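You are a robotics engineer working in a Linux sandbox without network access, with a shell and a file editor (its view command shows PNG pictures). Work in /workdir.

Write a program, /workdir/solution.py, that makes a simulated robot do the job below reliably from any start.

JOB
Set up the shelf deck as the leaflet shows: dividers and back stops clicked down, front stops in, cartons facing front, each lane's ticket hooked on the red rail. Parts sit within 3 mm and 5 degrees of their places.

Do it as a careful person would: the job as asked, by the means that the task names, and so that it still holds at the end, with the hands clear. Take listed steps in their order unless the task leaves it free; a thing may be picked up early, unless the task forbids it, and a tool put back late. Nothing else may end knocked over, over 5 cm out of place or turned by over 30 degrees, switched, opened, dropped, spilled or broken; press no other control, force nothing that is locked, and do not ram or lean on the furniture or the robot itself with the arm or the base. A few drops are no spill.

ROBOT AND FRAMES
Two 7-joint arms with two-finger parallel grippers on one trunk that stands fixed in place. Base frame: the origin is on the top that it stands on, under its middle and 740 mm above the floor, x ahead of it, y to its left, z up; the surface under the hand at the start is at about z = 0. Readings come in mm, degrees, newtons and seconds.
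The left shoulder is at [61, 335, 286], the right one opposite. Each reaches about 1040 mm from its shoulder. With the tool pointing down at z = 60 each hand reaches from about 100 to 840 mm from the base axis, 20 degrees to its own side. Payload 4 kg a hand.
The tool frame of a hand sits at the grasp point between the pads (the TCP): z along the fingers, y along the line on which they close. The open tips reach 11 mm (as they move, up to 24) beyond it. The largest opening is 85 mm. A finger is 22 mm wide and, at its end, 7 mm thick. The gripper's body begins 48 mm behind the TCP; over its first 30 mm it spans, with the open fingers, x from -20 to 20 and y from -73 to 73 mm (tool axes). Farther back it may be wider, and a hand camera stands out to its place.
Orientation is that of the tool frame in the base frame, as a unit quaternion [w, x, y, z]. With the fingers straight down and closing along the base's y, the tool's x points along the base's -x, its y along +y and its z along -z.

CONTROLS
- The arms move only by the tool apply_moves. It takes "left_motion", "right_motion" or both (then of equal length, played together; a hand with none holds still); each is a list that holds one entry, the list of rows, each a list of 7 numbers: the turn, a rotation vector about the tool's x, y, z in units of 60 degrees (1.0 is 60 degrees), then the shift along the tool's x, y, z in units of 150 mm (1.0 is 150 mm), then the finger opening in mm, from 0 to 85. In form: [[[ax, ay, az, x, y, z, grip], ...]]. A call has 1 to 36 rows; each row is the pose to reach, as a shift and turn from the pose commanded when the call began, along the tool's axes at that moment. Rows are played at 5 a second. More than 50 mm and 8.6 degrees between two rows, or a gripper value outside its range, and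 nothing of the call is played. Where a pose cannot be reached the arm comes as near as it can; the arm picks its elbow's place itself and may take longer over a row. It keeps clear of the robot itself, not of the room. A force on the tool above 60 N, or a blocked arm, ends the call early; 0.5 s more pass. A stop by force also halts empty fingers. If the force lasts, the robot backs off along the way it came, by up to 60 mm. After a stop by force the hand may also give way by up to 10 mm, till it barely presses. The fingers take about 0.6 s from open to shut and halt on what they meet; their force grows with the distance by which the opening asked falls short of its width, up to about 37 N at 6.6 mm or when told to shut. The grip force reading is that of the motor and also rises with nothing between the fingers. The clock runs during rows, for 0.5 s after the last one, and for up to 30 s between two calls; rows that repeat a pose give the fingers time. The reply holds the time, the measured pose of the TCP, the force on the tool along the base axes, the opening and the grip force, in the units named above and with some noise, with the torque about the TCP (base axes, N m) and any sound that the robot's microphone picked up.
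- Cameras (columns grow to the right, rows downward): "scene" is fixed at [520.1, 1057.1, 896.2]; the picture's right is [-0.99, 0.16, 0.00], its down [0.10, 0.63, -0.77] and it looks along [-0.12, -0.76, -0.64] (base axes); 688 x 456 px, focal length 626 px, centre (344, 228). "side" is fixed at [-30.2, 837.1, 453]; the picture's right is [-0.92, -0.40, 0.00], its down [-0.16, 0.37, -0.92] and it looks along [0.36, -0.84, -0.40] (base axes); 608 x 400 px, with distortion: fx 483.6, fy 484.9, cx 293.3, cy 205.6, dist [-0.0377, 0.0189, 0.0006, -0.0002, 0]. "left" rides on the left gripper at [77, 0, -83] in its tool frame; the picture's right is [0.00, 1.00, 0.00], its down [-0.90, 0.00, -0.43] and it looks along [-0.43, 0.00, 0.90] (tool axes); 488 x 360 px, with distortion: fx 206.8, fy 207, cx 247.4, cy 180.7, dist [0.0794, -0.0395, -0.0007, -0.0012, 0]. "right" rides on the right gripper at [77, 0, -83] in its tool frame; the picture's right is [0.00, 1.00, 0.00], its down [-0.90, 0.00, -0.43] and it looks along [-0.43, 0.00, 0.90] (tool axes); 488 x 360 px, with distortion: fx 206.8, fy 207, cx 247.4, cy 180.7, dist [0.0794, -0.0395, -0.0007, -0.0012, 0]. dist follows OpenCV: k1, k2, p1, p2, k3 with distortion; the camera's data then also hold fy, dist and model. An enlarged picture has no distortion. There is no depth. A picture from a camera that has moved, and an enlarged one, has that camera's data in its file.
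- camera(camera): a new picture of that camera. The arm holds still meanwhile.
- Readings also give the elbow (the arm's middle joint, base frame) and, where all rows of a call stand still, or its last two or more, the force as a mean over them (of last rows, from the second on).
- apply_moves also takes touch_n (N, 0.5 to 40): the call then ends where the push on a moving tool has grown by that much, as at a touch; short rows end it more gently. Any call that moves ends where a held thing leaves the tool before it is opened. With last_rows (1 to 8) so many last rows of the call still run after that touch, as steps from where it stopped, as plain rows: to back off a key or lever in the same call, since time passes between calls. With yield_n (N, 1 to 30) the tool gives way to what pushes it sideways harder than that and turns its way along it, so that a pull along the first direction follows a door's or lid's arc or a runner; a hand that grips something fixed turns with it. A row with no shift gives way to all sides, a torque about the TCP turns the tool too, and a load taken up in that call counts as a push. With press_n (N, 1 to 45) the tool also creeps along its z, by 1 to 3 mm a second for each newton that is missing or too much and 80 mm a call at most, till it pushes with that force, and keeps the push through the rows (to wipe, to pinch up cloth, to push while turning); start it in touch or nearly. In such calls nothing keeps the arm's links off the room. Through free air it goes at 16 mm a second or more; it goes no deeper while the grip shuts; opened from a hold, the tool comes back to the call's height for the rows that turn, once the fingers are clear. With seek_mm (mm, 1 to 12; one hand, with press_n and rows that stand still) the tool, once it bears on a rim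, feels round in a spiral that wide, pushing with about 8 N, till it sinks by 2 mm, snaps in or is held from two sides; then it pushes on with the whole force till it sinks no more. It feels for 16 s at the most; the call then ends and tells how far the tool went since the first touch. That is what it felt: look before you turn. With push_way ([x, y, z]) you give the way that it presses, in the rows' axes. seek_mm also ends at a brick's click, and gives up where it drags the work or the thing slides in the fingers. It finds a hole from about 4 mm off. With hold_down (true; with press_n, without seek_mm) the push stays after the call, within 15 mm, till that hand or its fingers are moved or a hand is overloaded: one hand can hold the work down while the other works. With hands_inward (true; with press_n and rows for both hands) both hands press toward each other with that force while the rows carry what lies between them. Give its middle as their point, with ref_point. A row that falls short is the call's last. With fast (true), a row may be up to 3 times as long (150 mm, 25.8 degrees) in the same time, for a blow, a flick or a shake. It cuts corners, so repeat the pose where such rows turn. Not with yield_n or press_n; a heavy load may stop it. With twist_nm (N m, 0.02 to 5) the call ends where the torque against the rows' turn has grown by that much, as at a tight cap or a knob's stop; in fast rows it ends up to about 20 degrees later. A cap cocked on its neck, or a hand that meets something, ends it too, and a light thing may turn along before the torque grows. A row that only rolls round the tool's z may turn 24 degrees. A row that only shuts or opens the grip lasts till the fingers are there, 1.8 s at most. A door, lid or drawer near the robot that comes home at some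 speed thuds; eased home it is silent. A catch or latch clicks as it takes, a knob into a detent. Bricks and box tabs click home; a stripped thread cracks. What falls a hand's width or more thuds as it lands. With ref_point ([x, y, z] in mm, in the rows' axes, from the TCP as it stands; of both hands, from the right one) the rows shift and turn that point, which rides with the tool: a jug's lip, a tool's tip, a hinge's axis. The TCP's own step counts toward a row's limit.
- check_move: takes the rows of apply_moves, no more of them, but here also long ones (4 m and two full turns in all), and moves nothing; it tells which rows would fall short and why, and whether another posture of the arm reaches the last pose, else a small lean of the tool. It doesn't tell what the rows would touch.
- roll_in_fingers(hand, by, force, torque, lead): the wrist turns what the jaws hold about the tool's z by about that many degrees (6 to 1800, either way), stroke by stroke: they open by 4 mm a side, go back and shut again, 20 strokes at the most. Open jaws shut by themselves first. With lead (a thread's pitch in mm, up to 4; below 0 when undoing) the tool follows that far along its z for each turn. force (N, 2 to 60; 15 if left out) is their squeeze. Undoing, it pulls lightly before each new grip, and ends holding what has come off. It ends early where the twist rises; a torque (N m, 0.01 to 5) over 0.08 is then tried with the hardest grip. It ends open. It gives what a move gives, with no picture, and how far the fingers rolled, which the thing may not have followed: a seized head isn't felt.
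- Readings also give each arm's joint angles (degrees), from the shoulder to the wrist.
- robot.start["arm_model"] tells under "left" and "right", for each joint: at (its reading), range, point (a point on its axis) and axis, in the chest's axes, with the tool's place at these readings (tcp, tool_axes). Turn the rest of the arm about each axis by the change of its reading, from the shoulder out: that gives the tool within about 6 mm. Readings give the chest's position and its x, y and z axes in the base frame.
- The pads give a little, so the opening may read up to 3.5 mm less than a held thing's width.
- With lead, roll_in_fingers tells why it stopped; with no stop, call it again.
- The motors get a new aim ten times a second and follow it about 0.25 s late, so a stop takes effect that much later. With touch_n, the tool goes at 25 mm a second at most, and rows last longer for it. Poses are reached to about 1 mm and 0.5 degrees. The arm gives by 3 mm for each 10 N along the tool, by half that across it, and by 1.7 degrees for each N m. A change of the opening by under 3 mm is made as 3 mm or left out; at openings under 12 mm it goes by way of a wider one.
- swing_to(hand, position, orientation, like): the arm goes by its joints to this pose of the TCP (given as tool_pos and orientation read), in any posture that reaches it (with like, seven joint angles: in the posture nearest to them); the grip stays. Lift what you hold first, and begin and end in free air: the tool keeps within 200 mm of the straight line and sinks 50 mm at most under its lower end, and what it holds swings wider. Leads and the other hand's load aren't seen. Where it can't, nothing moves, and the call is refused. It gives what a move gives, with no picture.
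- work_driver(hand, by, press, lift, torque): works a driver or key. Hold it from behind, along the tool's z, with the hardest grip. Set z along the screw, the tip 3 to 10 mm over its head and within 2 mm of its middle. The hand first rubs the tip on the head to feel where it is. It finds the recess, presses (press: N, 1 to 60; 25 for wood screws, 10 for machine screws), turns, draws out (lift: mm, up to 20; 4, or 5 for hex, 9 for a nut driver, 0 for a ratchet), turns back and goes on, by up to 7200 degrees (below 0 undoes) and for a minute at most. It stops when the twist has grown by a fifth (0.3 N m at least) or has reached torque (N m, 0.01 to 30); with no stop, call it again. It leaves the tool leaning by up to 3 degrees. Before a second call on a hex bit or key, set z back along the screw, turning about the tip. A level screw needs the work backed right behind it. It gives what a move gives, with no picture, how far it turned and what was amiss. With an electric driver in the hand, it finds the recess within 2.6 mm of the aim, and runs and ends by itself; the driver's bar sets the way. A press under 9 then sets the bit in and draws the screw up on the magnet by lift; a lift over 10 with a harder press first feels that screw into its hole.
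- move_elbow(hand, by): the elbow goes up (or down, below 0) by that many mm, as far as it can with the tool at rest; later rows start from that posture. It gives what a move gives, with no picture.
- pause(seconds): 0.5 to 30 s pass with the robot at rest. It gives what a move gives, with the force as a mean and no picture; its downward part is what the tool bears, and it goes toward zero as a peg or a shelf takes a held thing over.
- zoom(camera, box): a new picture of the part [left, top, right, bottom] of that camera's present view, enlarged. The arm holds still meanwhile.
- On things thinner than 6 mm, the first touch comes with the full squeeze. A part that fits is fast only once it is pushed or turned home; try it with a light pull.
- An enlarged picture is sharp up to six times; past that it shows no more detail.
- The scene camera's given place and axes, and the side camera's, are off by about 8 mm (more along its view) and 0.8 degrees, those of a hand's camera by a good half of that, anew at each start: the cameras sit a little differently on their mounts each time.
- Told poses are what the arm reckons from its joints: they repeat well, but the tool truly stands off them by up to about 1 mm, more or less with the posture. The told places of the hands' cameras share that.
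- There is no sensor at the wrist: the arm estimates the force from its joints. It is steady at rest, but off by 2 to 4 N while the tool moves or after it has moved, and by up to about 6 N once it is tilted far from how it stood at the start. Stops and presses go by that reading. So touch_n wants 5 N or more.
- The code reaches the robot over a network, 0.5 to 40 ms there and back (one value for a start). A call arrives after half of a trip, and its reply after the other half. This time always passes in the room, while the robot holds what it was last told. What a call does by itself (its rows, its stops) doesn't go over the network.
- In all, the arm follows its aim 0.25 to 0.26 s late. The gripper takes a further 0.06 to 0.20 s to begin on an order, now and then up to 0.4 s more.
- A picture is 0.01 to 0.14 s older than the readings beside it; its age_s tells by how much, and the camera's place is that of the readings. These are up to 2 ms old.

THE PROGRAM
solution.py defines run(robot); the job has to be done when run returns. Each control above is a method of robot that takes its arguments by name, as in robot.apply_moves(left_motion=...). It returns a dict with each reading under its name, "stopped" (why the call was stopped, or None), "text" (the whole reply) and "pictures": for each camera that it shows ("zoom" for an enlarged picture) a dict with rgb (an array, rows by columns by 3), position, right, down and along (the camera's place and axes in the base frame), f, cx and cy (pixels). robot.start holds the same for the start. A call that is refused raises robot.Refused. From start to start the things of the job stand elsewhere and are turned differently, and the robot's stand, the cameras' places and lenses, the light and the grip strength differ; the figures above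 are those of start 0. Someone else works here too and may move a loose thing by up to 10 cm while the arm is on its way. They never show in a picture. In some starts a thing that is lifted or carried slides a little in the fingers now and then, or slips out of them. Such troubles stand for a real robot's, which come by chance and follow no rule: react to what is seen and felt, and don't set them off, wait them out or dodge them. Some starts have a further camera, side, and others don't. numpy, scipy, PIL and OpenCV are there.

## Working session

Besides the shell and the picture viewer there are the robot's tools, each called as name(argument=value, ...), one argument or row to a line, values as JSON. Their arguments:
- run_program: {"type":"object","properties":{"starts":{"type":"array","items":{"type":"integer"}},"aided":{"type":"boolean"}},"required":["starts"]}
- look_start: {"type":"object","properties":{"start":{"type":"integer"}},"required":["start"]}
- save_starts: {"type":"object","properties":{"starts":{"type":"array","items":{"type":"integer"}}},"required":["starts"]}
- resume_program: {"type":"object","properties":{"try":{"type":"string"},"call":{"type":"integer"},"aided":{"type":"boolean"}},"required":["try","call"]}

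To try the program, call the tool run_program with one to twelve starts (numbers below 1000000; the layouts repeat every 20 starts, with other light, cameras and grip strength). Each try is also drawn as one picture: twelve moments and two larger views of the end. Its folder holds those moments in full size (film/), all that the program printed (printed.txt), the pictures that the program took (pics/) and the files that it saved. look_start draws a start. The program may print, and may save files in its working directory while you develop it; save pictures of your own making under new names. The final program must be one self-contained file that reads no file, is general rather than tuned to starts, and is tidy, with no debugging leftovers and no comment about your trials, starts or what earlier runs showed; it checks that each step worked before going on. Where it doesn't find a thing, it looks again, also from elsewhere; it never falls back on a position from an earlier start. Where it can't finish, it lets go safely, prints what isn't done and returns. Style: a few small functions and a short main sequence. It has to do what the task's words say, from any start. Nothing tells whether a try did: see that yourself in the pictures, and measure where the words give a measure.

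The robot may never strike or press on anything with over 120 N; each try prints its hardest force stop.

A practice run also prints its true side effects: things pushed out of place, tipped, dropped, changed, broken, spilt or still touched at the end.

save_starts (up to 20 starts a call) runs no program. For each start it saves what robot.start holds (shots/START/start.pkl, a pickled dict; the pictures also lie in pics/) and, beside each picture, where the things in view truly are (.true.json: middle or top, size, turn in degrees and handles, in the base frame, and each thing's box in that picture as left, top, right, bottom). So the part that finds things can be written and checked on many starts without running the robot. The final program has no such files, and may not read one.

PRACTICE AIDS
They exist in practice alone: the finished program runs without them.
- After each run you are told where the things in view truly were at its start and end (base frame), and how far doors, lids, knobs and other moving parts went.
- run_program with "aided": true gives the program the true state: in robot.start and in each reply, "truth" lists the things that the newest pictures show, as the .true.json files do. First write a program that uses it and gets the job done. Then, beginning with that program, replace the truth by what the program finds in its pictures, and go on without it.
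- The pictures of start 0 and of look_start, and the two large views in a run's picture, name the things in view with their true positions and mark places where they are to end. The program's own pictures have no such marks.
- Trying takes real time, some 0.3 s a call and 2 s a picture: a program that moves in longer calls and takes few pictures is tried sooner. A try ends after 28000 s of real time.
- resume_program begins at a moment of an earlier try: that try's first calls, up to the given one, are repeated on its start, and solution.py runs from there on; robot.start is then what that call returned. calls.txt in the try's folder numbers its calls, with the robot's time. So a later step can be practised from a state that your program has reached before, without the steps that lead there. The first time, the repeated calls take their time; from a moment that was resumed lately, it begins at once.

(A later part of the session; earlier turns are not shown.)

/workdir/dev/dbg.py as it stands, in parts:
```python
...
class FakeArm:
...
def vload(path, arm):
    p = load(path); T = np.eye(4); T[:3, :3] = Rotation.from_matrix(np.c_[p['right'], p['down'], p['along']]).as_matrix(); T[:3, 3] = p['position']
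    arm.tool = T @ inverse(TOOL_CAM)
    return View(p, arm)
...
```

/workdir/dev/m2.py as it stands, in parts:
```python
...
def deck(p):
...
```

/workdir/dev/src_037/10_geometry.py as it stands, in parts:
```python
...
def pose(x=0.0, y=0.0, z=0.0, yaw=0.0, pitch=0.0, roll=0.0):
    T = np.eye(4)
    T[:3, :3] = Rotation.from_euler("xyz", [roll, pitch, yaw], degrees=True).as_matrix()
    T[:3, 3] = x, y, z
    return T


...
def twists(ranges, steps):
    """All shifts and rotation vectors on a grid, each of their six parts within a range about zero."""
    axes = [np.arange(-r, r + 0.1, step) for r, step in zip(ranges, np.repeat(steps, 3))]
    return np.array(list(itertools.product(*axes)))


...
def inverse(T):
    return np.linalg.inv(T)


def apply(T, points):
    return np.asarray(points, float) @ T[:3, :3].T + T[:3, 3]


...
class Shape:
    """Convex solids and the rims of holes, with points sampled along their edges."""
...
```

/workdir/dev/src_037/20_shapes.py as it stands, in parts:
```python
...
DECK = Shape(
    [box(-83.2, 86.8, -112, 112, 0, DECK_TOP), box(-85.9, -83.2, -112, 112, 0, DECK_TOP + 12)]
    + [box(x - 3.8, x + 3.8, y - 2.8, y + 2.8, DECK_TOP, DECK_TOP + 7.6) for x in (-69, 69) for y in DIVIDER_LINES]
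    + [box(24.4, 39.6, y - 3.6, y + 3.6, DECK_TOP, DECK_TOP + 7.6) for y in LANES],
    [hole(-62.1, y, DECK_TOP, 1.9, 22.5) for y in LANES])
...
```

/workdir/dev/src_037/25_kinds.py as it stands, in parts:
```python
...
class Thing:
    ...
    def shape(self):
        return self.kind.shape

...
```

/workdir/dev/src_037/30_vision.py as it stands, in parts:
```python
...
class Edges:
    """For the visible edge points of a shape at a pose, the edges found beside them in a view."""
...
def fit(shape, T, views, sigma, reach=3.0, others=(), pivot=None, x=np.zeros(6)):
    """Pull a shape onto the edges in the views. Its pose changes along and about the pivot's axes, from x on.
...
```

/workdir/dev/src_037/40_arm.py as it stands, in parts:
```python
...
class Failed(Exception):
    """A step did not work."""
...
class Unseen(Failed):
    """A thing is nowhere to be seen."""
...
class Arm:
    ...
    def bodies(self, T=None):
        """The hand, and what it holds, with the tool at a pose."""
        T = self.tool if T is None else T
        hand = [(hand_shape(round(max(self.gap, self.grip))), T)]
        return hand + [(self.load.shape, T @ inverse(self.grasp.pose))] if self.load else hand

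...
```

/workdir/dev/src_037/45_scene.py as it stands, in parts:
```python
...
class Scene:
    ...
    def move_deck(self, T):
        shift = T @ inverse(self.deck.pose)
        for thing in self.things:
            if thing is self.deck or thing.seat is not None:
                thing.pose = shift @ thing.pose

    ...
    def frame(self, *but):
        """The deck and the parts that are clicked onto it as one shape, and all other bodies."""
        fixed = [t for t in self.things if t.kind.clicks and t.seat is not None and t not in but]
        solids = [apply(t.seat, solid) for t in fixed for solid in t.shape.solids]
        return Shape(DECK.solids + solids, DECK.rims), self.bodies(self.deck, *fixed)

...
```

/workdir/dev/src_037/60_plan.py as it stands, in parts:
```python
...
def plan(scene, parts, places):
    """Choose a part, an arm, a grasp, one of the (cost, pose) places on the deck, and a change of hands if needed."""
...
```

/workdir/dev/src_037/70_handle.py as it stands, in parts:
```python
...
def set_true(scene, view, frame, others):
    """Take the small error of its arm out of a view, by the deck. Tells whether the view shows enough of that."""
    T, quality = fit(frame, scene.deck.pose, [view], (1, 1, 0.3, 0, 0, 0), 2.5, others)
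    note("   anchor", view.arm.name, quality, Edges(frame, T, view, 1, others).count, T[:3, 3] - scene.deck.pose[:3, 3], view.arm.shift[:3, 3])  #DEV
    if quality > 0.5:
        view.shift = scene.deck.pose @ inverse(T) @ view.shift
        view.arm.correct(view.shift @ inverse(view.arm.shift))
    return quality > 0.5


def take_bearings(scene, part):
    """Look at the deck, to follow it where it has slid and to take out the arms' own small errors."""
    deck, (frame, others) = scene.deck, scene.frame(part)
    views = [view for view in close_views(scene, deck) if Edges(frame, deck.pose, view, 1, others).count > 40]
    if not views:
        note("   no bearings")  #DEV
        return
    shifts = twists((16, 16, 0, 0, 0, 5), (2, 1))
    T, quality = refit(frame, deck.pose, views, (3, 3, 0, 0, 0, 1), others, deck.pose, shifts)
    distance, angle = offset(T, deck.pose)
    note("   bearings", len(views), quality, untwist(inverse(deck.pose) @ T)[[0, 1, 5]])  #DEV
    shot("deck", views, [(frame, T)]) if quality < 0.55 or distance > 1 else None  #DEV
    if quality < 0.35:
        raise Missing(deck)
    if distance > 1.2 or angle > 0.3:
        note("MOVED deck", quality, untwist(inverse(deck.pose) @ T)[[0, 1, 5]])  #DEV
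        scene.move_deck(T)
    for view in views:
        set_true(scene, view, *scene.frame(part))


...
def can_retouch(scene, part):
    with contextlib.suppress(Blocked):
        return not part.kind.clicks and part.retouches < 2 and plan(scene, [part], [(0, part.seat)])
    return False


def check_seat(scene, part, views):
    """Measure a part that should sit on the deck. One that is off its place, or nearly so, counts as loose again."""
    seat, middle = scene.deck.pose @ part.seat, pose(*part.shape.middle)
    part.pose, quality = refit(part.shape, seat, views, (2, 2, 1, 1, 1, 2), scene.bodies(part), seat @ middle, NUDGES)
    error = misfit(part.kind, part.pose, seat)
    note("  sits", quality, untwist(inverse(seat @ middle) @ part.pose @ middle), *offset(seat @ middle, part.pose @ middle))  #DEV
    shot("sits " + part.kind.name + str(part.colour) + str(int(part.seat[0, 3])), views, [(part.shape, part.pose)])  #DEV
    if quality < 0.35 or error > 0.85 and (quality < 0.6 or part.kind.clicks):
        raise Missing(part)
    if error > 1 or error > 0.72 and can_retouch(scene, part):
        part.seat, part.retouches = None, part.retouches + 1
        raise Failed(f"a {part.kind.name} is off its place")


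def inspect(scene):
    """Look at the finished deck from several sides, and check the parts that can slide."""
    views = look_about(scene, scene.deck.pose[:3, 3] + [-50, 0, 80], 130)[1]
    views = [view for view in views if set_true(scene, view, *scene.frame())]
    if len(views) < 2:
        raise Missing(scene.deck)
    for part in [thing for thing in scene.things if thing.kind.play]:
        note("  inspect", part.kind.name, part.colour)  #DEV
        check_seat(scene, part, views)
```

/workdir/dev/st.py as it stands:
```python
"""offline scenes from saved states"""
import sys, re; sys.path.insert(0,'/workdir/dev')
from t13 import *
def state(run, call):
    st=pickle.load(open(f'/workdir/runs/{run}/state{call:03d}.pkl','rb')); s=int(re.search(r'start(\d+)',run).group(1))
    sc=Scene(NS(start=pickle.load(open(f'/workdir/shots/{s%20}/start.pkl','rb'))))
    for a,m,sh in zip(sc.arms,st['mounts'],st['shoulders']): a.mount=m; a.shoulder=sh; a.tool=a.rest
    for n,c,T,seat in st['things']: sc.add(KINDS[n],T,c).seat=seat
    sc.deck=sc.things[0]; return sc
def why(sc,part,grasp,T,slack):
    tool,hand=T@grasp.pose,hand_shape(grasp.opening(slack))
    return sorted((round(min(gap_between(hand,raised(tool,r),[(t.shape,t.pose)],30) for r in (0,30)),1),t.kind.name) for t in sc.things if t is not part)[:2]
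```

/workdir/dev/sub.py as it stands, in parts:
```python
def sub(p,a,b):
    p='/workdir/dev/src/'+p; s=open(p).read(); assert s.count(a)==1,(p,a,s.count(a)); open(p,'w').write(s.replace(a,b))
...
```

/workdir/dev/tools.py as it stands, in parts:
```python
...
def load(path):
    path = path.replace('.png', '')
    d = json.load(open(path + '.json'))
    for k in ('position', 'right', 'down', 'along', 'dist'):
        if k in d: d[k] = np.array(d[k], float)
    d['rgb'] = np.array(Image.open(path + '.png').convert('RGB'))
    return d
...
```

```bash
cd /workdir/dev; cat > t60.py <<'E'
from st import *
import time
def pics_of(run):
    L=[l.split() for l in open(f'/workdir/runs/{run}/calls.txt') if l[0].isdigit()]
    pics=sorted([f for f in glob.glob(f'/workdir/runs/{run}/pics/*.png') if not os.path.basename(f).startswith('000')],key=lambda f:int(os.path.basename(f).split('_')[0]))
    calls=[int(l[0]) for l in L if l[-1] in('zoom','camera')]
    return dict(zip(calls,pics)),len(calls),len(pics)
if __name__=='__main__':
  run='038_start100'
  P,a,b=pics_of(run); print(a,b)
  true=pose(353,70,0)
  for sc_call,c in((582,602),(615,635),(615,644),(646,666),(646,675),(677,697),(709,729),(783,798),(783,807),(840,860)):
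    sc=state(run,sc_call); st=pickle.load(open(f'/workdir/runs/{run}/state{sc_call}.pkl','rb'))
    sc.move_deck(true); frame,others=sc.frame()
    for k in(0,1):
        v=vload(P[c-1+k],FakeArm(st['mounts'][k],48))
        res=[]
        for dy in(-4,-2,0,2,4):
            T,q=fit(frame,pose(0,dy)@true,[v],(3,3,0.3,0,0,0),2.5,others); res.append(f'{q:.2f}({T[0,3]-353:.1f},{T[1,3]-70:.1f})')
        print(c,'lr'[k],Edges(frame,true,v,1,others).count,' '.join(res))
E
time python3 t60.py
```

```text
1708 1708
602 l 6 0.00(0.0,-4.0) 0.00(0.0,-2.0) 0.00(0.0,0.0) 0.00(0.0,2.0) 0.00(0.0,4.0)
602 r 732 0.35(0.8,-3.7) 0.44(0.2,-0.9) 0.58(1.2,1.0) 0.59(1.2,1.2) 0.53(0.5,3.8)
635 l 159 0.60(-0.4,-3.8) 0.60(-0.4,-2.9) 0.71(-0.6,0.1) 0.69(-0.6,0.2) 0.62(-0.5,3.1)
635 r 723 0.55(0.4,-2.3) 0.56(0.4,-1.7) 0.68(0.4,0.4) 0.68(0.4,0.5) 0.63(0.3,1.2)
644 l 405 0.48(-0.8,-3.3) 0.44(-0.8,-2.0) 0.69(-0.8,0.5) 0.69(-0.8,0.5) 0.47(-0.8,3.0)
644 r 718 0.55(0.3,-2.2) 0.62(0.3,0.4) 0.69(0.3,0.5) 0.69(0.3,0.6) 0.57(0.1,1.3)
666 l 685 0.45(-0.8,-2.5) 0.61(-0.7,-1.5) 0.61(-0.7,-1.5) 0.36(-0.3,1.1) 0.27(-0.9,4.1)
666 r 202 0.50(0.1,-2.5) 0.51(0.1,-1.9) 0.63(0.1,0.1) 0.64(0.1,0.2) 0.52(-0.3,3.0)
675 l 685 0.54(-0.7,-2.1) 0.60(-0.6,-1.6) 0.60(-0.6,-1.5) 0.38(-0.3,0.9) 0.29(-0.8,4.3)
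675 r 379 0.40(0.4,-3.5) 0.67(0.5,0.3) 0.67(0.5,0.3) 0.67(0.5,0.3) 0.46(0.4,3.1)
697 l 1 0.00(0.0,-4.0) 0.00(0.0,-2.0) 0.00(0.0,0.0) 0.00(0.0,2.0) 0.00(0.0,4.0)
697 r 722 0.57(0.4,-2.1) 0.53(0.4,-1.2) 0.67(0.4,0.8) 0.67(0.4,0.8) 0.60(0.3,1.6)
729 l 2 0.00(0.0,-4.0) 0.00(0.0,-2.0) 0.00(0.0,0.0) 0.00(0.0,2.0) 0.00(0.0,4.0)
729 r 617 0.38(-0.2,-2.1) 0.41(-0.4,-1.5) 0.62(0.9,0.9) 0.63(1.0,1.0) 0.50(0.8,3.4)
798 l 714 0.69(-0.1,-1.7) 0.68(-0.1,-1.7) 0.68(-0.1,-1.6) 0.68(-0.1,-1.6) 0.47(-0.0,-0.1)
798 r 182 0.54(0.6,-2.7) 0.53(0.7,-2.4) 0.63(0.9,-0.2) 0.49(-1.0,1.7) 0.43(-0.6,3.1)
807 l 713 0.66(-0.2,-1.8) 0.66(-0.2,-1.8) 0.66(-0.2,-1.8) 0.66(-0.2,-1.7) 0.47(-0.1,0.7)
807 r 344 0.43(0.4,-3.1) 0.44(0.5,-2.4) 0.63(1.0,0.2) 0.63(1.1,0.2) 0.39(0.6,2.9)
860 l 712 0.67(-0.2,-2.0) 0.67(-0.2,-2.0) 0.67(-0.2,-1.9) 0.67(-0.2,-1.9) 0.46(-0.1,0.3)
860 r 184 0.55(0.7,-2.5) 0.61(0.8,-0.9) 0.62(0.8,0.2) 0.60(0.7,0.2) 0.46(-0.7,3.7)
real	0m25.162s
user	0m22.543s
sys	0m0.251s
```

```bash
cd /workdir/dev; cat src/20_shapes.py | sed -n 1,66p | grep -n "CARTON\|TICKET\|DECK" ; sed -n '/^class Shape/,/^def /p' src/10_geometry.py | head -80; cat > t61.py <<'E'
from t60 import *
def frame2(sc,*but):
    fixed=[t for t in sc.things if (t.kind.clicks or t.kind.soft) and t.seat is not None and t not in but]
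    solids=[apply(t.seat if t.kind.clicks else inverse(sc.deck.pose)@t.pose,solid) for t in fixed for solid in t.shape.solids]
    return Shape(DECK.solids+solids,DECK.rims),sc.bodies(sc.deck,*fixed)
if __name__=='__main__':
  run='038_start100'
  P,a,b=pics_of(run)
  true=pose(353,70,0)
  for sc_call,c in((582,602),(615,635),(615,644),(646,666),(646,675),(677,697),(709,729),(783,798),(783,807),(840,860)):
    sc=state(run,sc_call); st=pickle.load(open(f'/workdir/runs/{run}/state{sc_call}.pkl','rb'))
    sc.move_deck(true); frame,others=frame2(sc)
    for k in(0,1):
        v=vload(P[c-1+k],FakeArm(st['mounts'][k],48))
        res=[]
        for dy in(-4,-2,0,2,4):
            T,q=fit(frame,pose(0,dy)@true,[v],(3,3,0.3,0,0,0),2.5,others); res.append(f'{q:.2f}({T[0,3]-353:.1f},{T[1,3]-70:.1f},{T[2,3]:.1f})')
        print(c,'lr'[k],Edges(frame,true,v,1,others).count,' '.join(res))
E
time python3 t61.py
```

```text
5:DECK_TOP = 34.0
9:DECK = Shape(
10:    [box(-83.2, 86.8, -112, 112, 0, DECK_TOP), box(-85.9, -83.2, -112, 112, 0, DECK_TOP + 12)]
11:    + [box(x - 3.8, x + 3.8, y - 2.8, y + 2.8, DECK_TOP, DECK_TOP + 7.6) for x in (-69, 69) for y in DIVIDER_LINES]
12:    + [box(24.4, 39.6, y - 3.6, y + 3.6, DECK_TOP, DECK_TOP + 7.6) for y in LANES],
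13:    [hole(-62.1, y, DECK_TOP, 1.9, 22.5) for y in LANES])
21:CARTON = Shape([box(-17, 17, -28, 28, 0, 100)], bevel=0.33)
22:TICKET = Shape([box(-4.5, -2.2, -24, 24, 0, 22), box(-4.5, 4.3, -24, 24, 22, 38), box(2, 4.3, -24, 24, 11, 22)],
33:          CARTON: Shape([box(-20.5, 20.5, -31.5, 31.5, -3.5, 103.5)], step=50.0)}
class Shape:
    """Convex solids and the rims of holes, with points sampled along their edges."""

    def __init__(self, solids, rims=(), step=3.0, bevel=0.0):
        self.solids, self.rims, self.planes = solids, rims, []
        self.corners = np.vstack(solids)
        self.half = np.ptp(self.corners, axis=0) / 2
        self.middle = self.corners.min(0) + self.half
        edges = []
        for corners in solids:
            hull = ConvexHull(corners)
            normals = hull.equations[:, :3]
            self.planes.append(np.unique(hull.equations.round(5), axis=0))
            for i, k in np.ndindex(hull.neighbors.shape):
                j = hull.neighbors[i, k]
                if j > i and normals[i] @ normals[j] < 0.999:
                    edges.append((*corners[np.delete(hull.simplices[i], k)], normals[i], normals[j]))
        for rim in rims:
            normal = np.cross(rim[1] - rim[0], rim[2] - rim[1])
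            normal /= np.linalg.norm(normal)
            edges += [(a, b, normal, normal) for a, b in zip(rim, np.roll(rim, -1, axis=0))]
        samples = []
        for a, b, n1, n2 in edges:
            length = np.linalg.norm(b - a)
            count = int(np.clip(length / step, 1, 30))
            samples += [(a + (b - a) * (k + 0.5) / count, (b - a) / length, n1, n2) for k in range(count)]
        samples = np.array(samples)
        open_air = self.distance(samples[:, 0] + 0.3 * (samples[:, 2] + samples[:, 3])) > 0
        self.sharp, self.tangents, self.n1, self.n2 = samples[open_air].transpose(1, 0, 2)
        self.frame = np.vstack([self.corners, self.sharp])
        self.points = self.sharp - bevel * (self.n1 + self.n2)

    def distance(self, points):
        """A lower bound of each point's distance to the solids, negative inside them."""
        return np.min([(points @ p[:, :3].T + p[:, 3]).max(axis=-1) for p in self.planes], axis=0)

    def nearest(self, points, limit):
        """The least distance of some points to the solids, if under a limit."""
        near = (np.abs(points - self.middle) < self.half + limit).all(1)
        return min(limit, self.distance(points[near]).min()) if near.any() else limit

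    def hides(self, points, eye, margin=-0.05):
        """Which points have a solid between themselves and the eye."""
        rays = eye - points
        hidden = np.zeros(len(points), bool)
        for p in self.planes:
            slope = rays @ p[:, :3].T
            t = (margin - points @ p[:, :3].T - p[:, 3]) / np.where(np.abs(slope) < 1e-9, 1e-9, slope)
            enter = np.where(slope < 0, t, 0).max(axis=1).clip(0)
            leave = np.where(slope < 0, 1, t).min(axis=1).clip(None, 1)
            hidden |= leave > enter
        return hidden

    def probes(self):
        """Points inside the shape, beginning near its middle, and points a little way outside it."""
        random = np.random.default_rng(0)
        points = random.uniform(self.corners.min(0) - 14, self.corners.max(0) + 14, (60000, 3))
        distance = self.distance(points)
        inside, outside = points[distance < -0.5][:60], points[(distance > 7) & (distance < 14)][:60]
        return inside[np.linalg.norm(inside - inside.mean(0), axis=1).argsort()], outside

    def seen_from(self, eye):
        rays = eye - self.points
        rays /= np.linalg.norm(rays, axis=1, keepdims=True)
        facing = np.maximum((rays * self.n1).sum(1), (rays * self.n2).sum(1)) > 0.05
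        return facing & ~self.hides(self.sharp, eye)


def gap_between(shape, T, bodies, limit):
602 l 172 0.51(-0.0,-3.4,-0.1) 0.70(-0.0,-0.4,-0.1) 0.74(-0.0,-0.2,-0.2) 0.58(-0.0,0.6,-0.1) 0.50(0.0,4.4,-0.1)
602 r 1060 0.42(0.6,-4.2,-0.3) 0.49(0.5,-0.8,0.4) 0.63(0.7,1.1,-0.0) 0.63(0.7,1.1,-0.0) 0.56(0.6,3.9,-0.1)
635 l 316 0.50(-0.6,-3.9,-0.1) 0.49(-0.6,-1.7,-0.0) 0.66(-0.5,0.0,-0.1) 0.62(-0.5,1.0,-0.1) 0.58(-0.5,3.2,0.0)
635 r 886 0.56(0.4,-1.4,0.3) 0.64(0.4,0.4,0.0) 0.65(0.5,0.5,0.1) 0.65(0.5,0.5,0.0) 0.59(0.4,1.2,0.2)
644 l 758 0.42(-0.5,-3.6,-0.2) 0.44(-0.5,-0.8,0.1) 0.66(-0.6,0.2,-0.4) 0.61(-0.5,0.9,-0.2) 0.48(-0.5,3.1,-0.2)
644 r 875 0.57(0.3,-1.3,0.3) 0.64(0.2,0.5,-0.0) 0.65(0.3,0.6,-0.0) 0.65(0.3,0.6,-0.0) 0.54(0.2,1.6,0.3)
666 l 1022 0.70(-0.6,-1.6,-0.0) 0.71(-0.6,-1.5,0.0) 0.71(-0.6,-1.5,0.0) 0.55(-0.6,-0.1,0.2) 0.40(-0.7,4.1,-0.1)
666 r 358 0.51(0.1,-4.1,-0.1) 0.56(0.1,-1.9,-0.1) 0.70(0.1,0.3,-0.1) 0.63(0.1,0.7,-0.1) 0.57(0.0,3.1,0.0)
675 l 1024 0.71(-0.5,-1.6,0.1) 0.71(-0.5,-1.5,0.1) 0.71(-0.5,-1.5,0.1) 0.50(-0.5,0.1,0.2) 0.42(-0.7,4.3,-0.0)
675 r 730 0.47(0.3,-3.7,-0.0) 0.67(0.3,0.1,0.1) 0.72(0.3,0.3,0.1) 0.72(0.3,0.3,0.1) 0.51(0.3,3.2,0.0)
697 l 149 0.49(-0.3,-3.8,-0.1) 0.47(-0.3,-1.7,-0.1) 0.57(-0.3,0.0,-0.1) 0.60(-0.3,1.0,-0.1) 0.47(-0.3,4.2,-0.0)
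697 r 886 0.56(0.5,-1.2,0.3) 0.63(0.4,0.7,-0.0) 0.64(0.4,0.8,0.0) 0.64(0.4,0.8,0.0) 0.56(0.3,1.6,0.3)
729 l 201 0.53(-0.3,-3.9,-0.1) 0.51(-0.3,-2.2,-0.1) 0.64(-0.3,-0.2,-0.0) 0.61(-0.3,0.9,0.0) 0.50(-0.3,4.4,0.0)
729 r 792 0.41(0.1,-1.8,0.4) 0.56(0.7,0.7,0.1) 0.55(0.7,0.7,0.1) 0.55(0.7,0.8,0.1) 0.53(0.5,3.1,-0.1)
798 l 873 0.70(-0.1,-1.7,0.2) 0.69(-0.1,-1.7,0.2) 0.70(-0.1,-1.6,0.2) 0.70(-0.1,-1.6,0.2) 0.69(-0.1,-1.5,0.1)
798 r 346 0.51(0.8,-3.5,0.0) 0.52(0.8,-1.7,0.0) 0.66(0.7,0.2,-0.0) 0.45(0.8,2.1,-0.0) 0.47(0.7,3.8,-0.1)
807 l 872 0.68(-0.1,-1.8,0.1) 0.68(-0.1,-1.8,0.1) 0.68(-0.1,-1.8,0.1) 0.68(-0.1,-1.8,0.1) 0.64(-0.2,-1.3,0.1)
807 r 703 0.44(0.7,-3.3,0.2) 0.49(0.7,-1.2,0.2) 0.61(0.7,0.3,0.2) 0.61(0.7,0.3,0.2) 0.42(0.8,3.3,0.1)
860 l 881 0.69(-0.2,-2.0,0.2) 0.70(-0.2,-2.0,0.2) 0.69(-0.2,-2.0,0.2) 0.69(-0.2,-1.9,0.2) 0.48(-0.2,0.6,0.5)
860 r 351 0.58(0.9,-3.1,0.1) 0.60(0.9,-2.0,0.0) 0.75(0.9,0.3,0.1) 0.67(0.9,0.6,0.0) 0.47(0.8,3.8,-0.0)
real	0m35.610s
user	0m32.964s
sys	0m0.147s
```

```bash
cd /workdir/dev; grep -n "def misfit" -A10 src/*.py; grep -n "def twists" -A8 src/*.py; grep -n "retouch" src/*.py; python3 - <<'E'
from sub import *
sub('src/45_scene.py','''        """The deck and the parts that are clicked onto it as one shape, and all other bodies."""
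        fixed = [t for t in self.things if t.kind.clicks and t.seat is not None and t not in but]
        solids = [apply(t.seat, solid) for t in fixed for solid in t.shape.solids]
''','''        """The deck with its clicked parts and its cartons as one shape, and all other bodies."""
        fixed = [t for t in self.things if (t.kind.clicks or t.kind.soft) and t.seat is not None and t not in but]
        places = [t.seat if t.kind.clicks else inverse(self.deck.pose) @ t.pose for t in fixed]
        solids = [apply(T, solid) for t, T in zip(fixed, places) for solid in t.shape.solids]
''')
sub('src/70_handle.py','''    T, quality = fit(frame, scene.deck.pose, [view], (1, 1, 0.3, 0, 0, 0), 2.5, others)
''','''    starts = [np.r_[x, y, 0.0, 0, 0, 0] for x, y in ((0, 0), (0, 1.5), (0, -1.5), (0, 3), (0, -3), (2.5, 0), (-2.5, 0))]
    fits = [fit(frame, scene.deck.pose, [view], (2, 2, 0.3, 0, 0, 0), 2.5, others, x=start) for start in starts]
    T, quality = max(fits, key=lambda result: result[1])
''')
sub('src/70_handle.py','if distance > 1.2 or angle > 0.3:','if distance > 2.5 or angle > 0.3:')
sub('src/70_handle.py','''        return not part.kind.clicks and part.retouches < 2 and plan(scene, [part], [(0, part.seat)])
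''','''        return not part.kind.clicks and plan(scene, [part], [(0, part.seat)])
''')
sub('src/70_handle.py','''    if error > 1 or error > 0.72 and can_retouch(scene, part):
        part.seat, part.retouches = None, part.retouches + 1
        raise Failed(f"a {part.kind.name} is off its place")
''','''    if error > (0.72 if part.retouches < 2 else 1) and can_retouch(scene, part):
        part.seat, part.retouches = None, part.retouches + 1
        raise Failed(f"a {part.kind.name} is off its place")
    if error > 1:
        raise Hopeless(f"a {part.kind.name} is off its place and cannot be gripped")
''')
sub('src/70_handle.py','for part in [thing for thing in scene.things if thing.kind.play]:','for part in [thing for thing in reversed(scene.things) if thing.kind.play]:')
E
grep -n "Unseen" src/*.py
```

```text
src/25_kinds.py:78:def misfit(kind, T, place):
src/25_kinds.py-79-    """How far a part at a pose is off a place, as a share of what the job allows."""
src/25_kinds.py-80-    middle = pose(*kind.shape.middle)
src/25_kinds.py-81-    offsets = [offset(T @ middle, U @ middle) for U in [place] + kind.two_sided * [place @ HALF_TURN]]
src/25_kinds.py-82-    return min(max(distance / 3, angle / 5) for distance, angle in offsets)
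src/25_kinds.py-83-
src/25_kinds.py-84-
src/25_kinds.py-85-@dataclasses.dataclass(eq=False)
src/25_kinds.py-86-class Thing:
src/25_kinds.py-87-    kind: Kind
src/25_kinds.py-88-    colour: str
src/10_geometry.py:37:def twists(ranges, steps):
src/10_geometry.py-38-    """All shifts and rotation vectors on a grid, each of their six parts within a range about zero."""
src/10_geometry.py-39-    axes = [np.arange(-r, r + 0.1, step) for r, step in zip(ranges, np.repeat(steps, 3))]
src/10_geometry.py-40-    return np.array(list(itertools.product(*axes)))
src/10_geometry.py-41-
src/10_geometry.py-42-
src/10_geometry.py-43-def untwist(T):
src/10_geometry.py-44-    return np.r_[T[:3, 3], np.degrees(Rotation.from_matrix(T[:3, :3]).as_rotvec())]
src/10_geometry.py-45-
src/25_kinds.py:94:    retouches: int = 0          # how often it was taken up again to be set more exactly
src/70_handle.py:258:def can_retouch(scene, part):
src/70_handle.py:260:        return not part.kind.clicks and part.retouches < 2 and plan(scene, [part], [(0, part.seat)])
src/70_handle.py:273:    if error > 1 or error > 0.72 and can_retouch(scene, part):
src/70_handle.py:274:        part.seat, part.retouches = None, part.retouches + 1
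src/40_arm.py:20:class Unseen(Failed):
src/55_recover.py:112:        raise Unseen(f"a {part.kind.name} is not in sight")
src/55_recover.py:130:    raise Unseen("the deck is not in sight")
src/90_main.py:101:            troubles[len(still_open(scene, job))] += 5 if isinstance(trouble, Unseen) else 1Traceback (most recent call last):
  File "<stdin>", line 2, in <module>
  File "/workdir/dev/sub.py", line 2, in sub
    p='/workdir/dev/src/'+p; s=open(p).read(); assert s.count(a)==1,(p,a,s.count(a)); open(p,'w').write(s.replace(a,b))
                               ~~~~^^^
FileNotFoundError: [Errno 2] No such file or directory: '/workdir/dev/src/src/45_scene.py'
```

```bash
cd /workdir/dev; python3 - <<'E'
from sub import *
sub('45_scene.py','''        """The deck and the parts that are clicked onto it as one shape, and all other bodies."""
        fixed = [t for t in self.things if t.kind.clicks and t.seat is not None and t not in but]
        solids = [apply(t.seat, solid) for t in fixed for solid in t.shape.solids]
''','''        """The deck with its clicked parts and its cartons as one shape, and all other bodies."""
        fixed = [t for t in self.things if (t.kind.clicks or t.kind.soft) and t.seat is not None and t not in but]
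        places = [t.seat if t.kind.clicks else inverse(self.deck.pose) @ t.pose for t in fixed]
        solids = [apply(T, solid) for t, T in zip(fixed, places) for solid in t.shape.solids]
''')
sub('70_handle.py','''    T, quality = fit(frame, scene.deck.pose, [view], (1, 1, 0.3, 0, 0, 0), 2.5, others)
''','''    starts = np.vstack([twists((0, 3, 0, 0, 0, 0), (1.5, 1)), np.outer([-2.5, 2.5], np.eye(6)[0])])
    fits = [fit(frame, scene.deck.pose, [view], (2, 2, 0.3, 0, 0, 0), 2.5, others, x=start) for start in starts]
    T, quality = max(fits, key=lambda result: result[1])
''')
sub('70_handle.py','if distance > 1.2 or angle > 0.3:','if distance > 2.5 or angle > 0.3:')
sub('70_handle.py','''        return not part.kind.clicks and part.retouches < 2 and plan(scene, [part], [(0, part.seat)])
''','''        return not part.kind.clicks and plan(scene, [part], [(0, part.seat)])
''')
sub('70_handle.py','''    if error > 1 or error > 0.72 and can_retouch(scene, part):
        part.seat, part.retouches = None, part.retouches + 1
        raise Failed(f"a {part.kind.name} is off its place")
''','''    if error > (0.72 if part.retouches < 2 else 1) and can_retouch(scene, part):
        part.seat, part.retouches = None, part.retouches + 1
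        raise Failed(f"a {part.kind.name} is off its place")
    if error > 1:
        raise Stumped(f"a {part.kind.name} is off its place and cannot be gripped")
''')
sub('70_handle.py','for part in [thing for thing in scene.things if thing.kind.play]:','for part in [thing for thing in reversed(scene.things) if thing.kind.play]:')
sub('40_arm.py','''class Unseen(Failed):
    """A thing is nowhere to be seen."""''','''class Stumped(Failed):
    """Nothing but a better look can help."""''')
E
sed -i 's/Unseen/Stumped/g' src/55_recover.py src/90_main.py; cd ..; sh dev/build.sh; python3 dev/lint.py; cat dev/resume.py; cat dev/limit.py; cat dev/force_retouch.py
```

```text
2092 lines
undefined: [] unused: []
unused members: [] ['lanes']
long lines: [2041, 2043, 2082, 2083, 2089, 2090]
"""resume.py RUN_DIR:CALL ... [extra.py]: builds solution.py so that it goes on from the states saved at those calls (told apart by the clock)"""
import sys, pickle, subprocess, base64, re
states = {}
for arg in [a for a in sys.argv[1:] if ':' in a]:
    run, call = arg.split(':'); call = int(call)
    st = pickle.load(open(f'/workdir/runs/{run}/state{call:03d}.pkl', 'rb'))
    for l in st['lens']: l['rgb'] = l['rgb'].shape
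    s = int(re.search(r'start(\d+)', run).group(1))
    start = pickle.load(open(f'/workdir/shots/{s % 20}/start.pkl', 'rb'))
    st['model'] = {k: start[k] for k in ('arm_model', 'chest position')}
    st['call'] = call
    clocks = [float(m.group(2)) for m in re.finditer(r'^ *\d+ c(\d+) +([\d.]+)', open(f'/workdir/runs/{run}/log.txt').read(), re.M) if int(m.group(1)) <= call]
    states[clocks[-1]] = st
print(sorted(states))
open('/workdir/dev/_resume.py', 'w').write(f'''
import base64
_STS = _pickle.loads(base64.b64decode({base64.b64encode(pickle.dumps(states))!r}))
_ST = {{}}
_run = run
def survey(scene):
    kinds = {{k.name: k for k in globals().values() if isinstance(k, Kind)}}
    for a, m, e, s in zip(scene.arms, _ST["mounts"], _ST["eyes"], _ST["shoulders"]):
        a.mount, a.eye, a.shoulder = m, e, s
    for a, s in zip(scene.arms, _ST["shifts"]):
        a.correct(s)
    for n, c, T, seat in _ST["things"]:
        scene.add(kinds[n], T, c).seat = seat
    scene.deck = scene.things[0]
    return _ST["lanes"]
def run(robot):
    reply = robot.pause(seconds=0.5)
    _ST.update(_STS[min(_STS, key=lambda c: abs(c - robot.start.get("clock", reply["clock"])))])
    for l in _ST["lens"]: l["rgb"] = np.zeros(l["rgb"], np.uint8)
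    robot.start = dict(reply, pictures=dict(zip(("left", "right"), _ST["lens"])), **_ST["model"])
    _STATE["calls"] = _ST["call"] + 1
    _run(robot)
''')
subprocess.run(['sh', '/workdir/dev/build.sh', 'dev/_resume.py'] + [a for a in sys.argv[1:] if ':' not in a])
# practice only: ends a try once the front stops are in or it takes too long
_carry_on, _LIMIT = carry_on, {}


def carry_on(scene, job):
    left = still_open(scene, job)
    if _STATE["calls"] > _LIMIT.setdefault("calls", _STATE["calls"] + 450) or left and left[0].kind is CARTONS and not scene.lost:
        note("ENDED", len(left))
        raise SystemExit
    return _carry_on(scene, job)


_run2 = run


def run(robot):
    try:
        _run2(robot)
    except SystemExit:
        pass
# practice only: has the first front stop taken up again
_misfit, _FORCED = misfit, []


def misfit(kind, T, place):
    error = _misfit(kind, T, place)
    if kind is FRONT_STOPS and not _FORCED:
        _FORCED.append(error)
        return max(error, 0.9)
    return error
```

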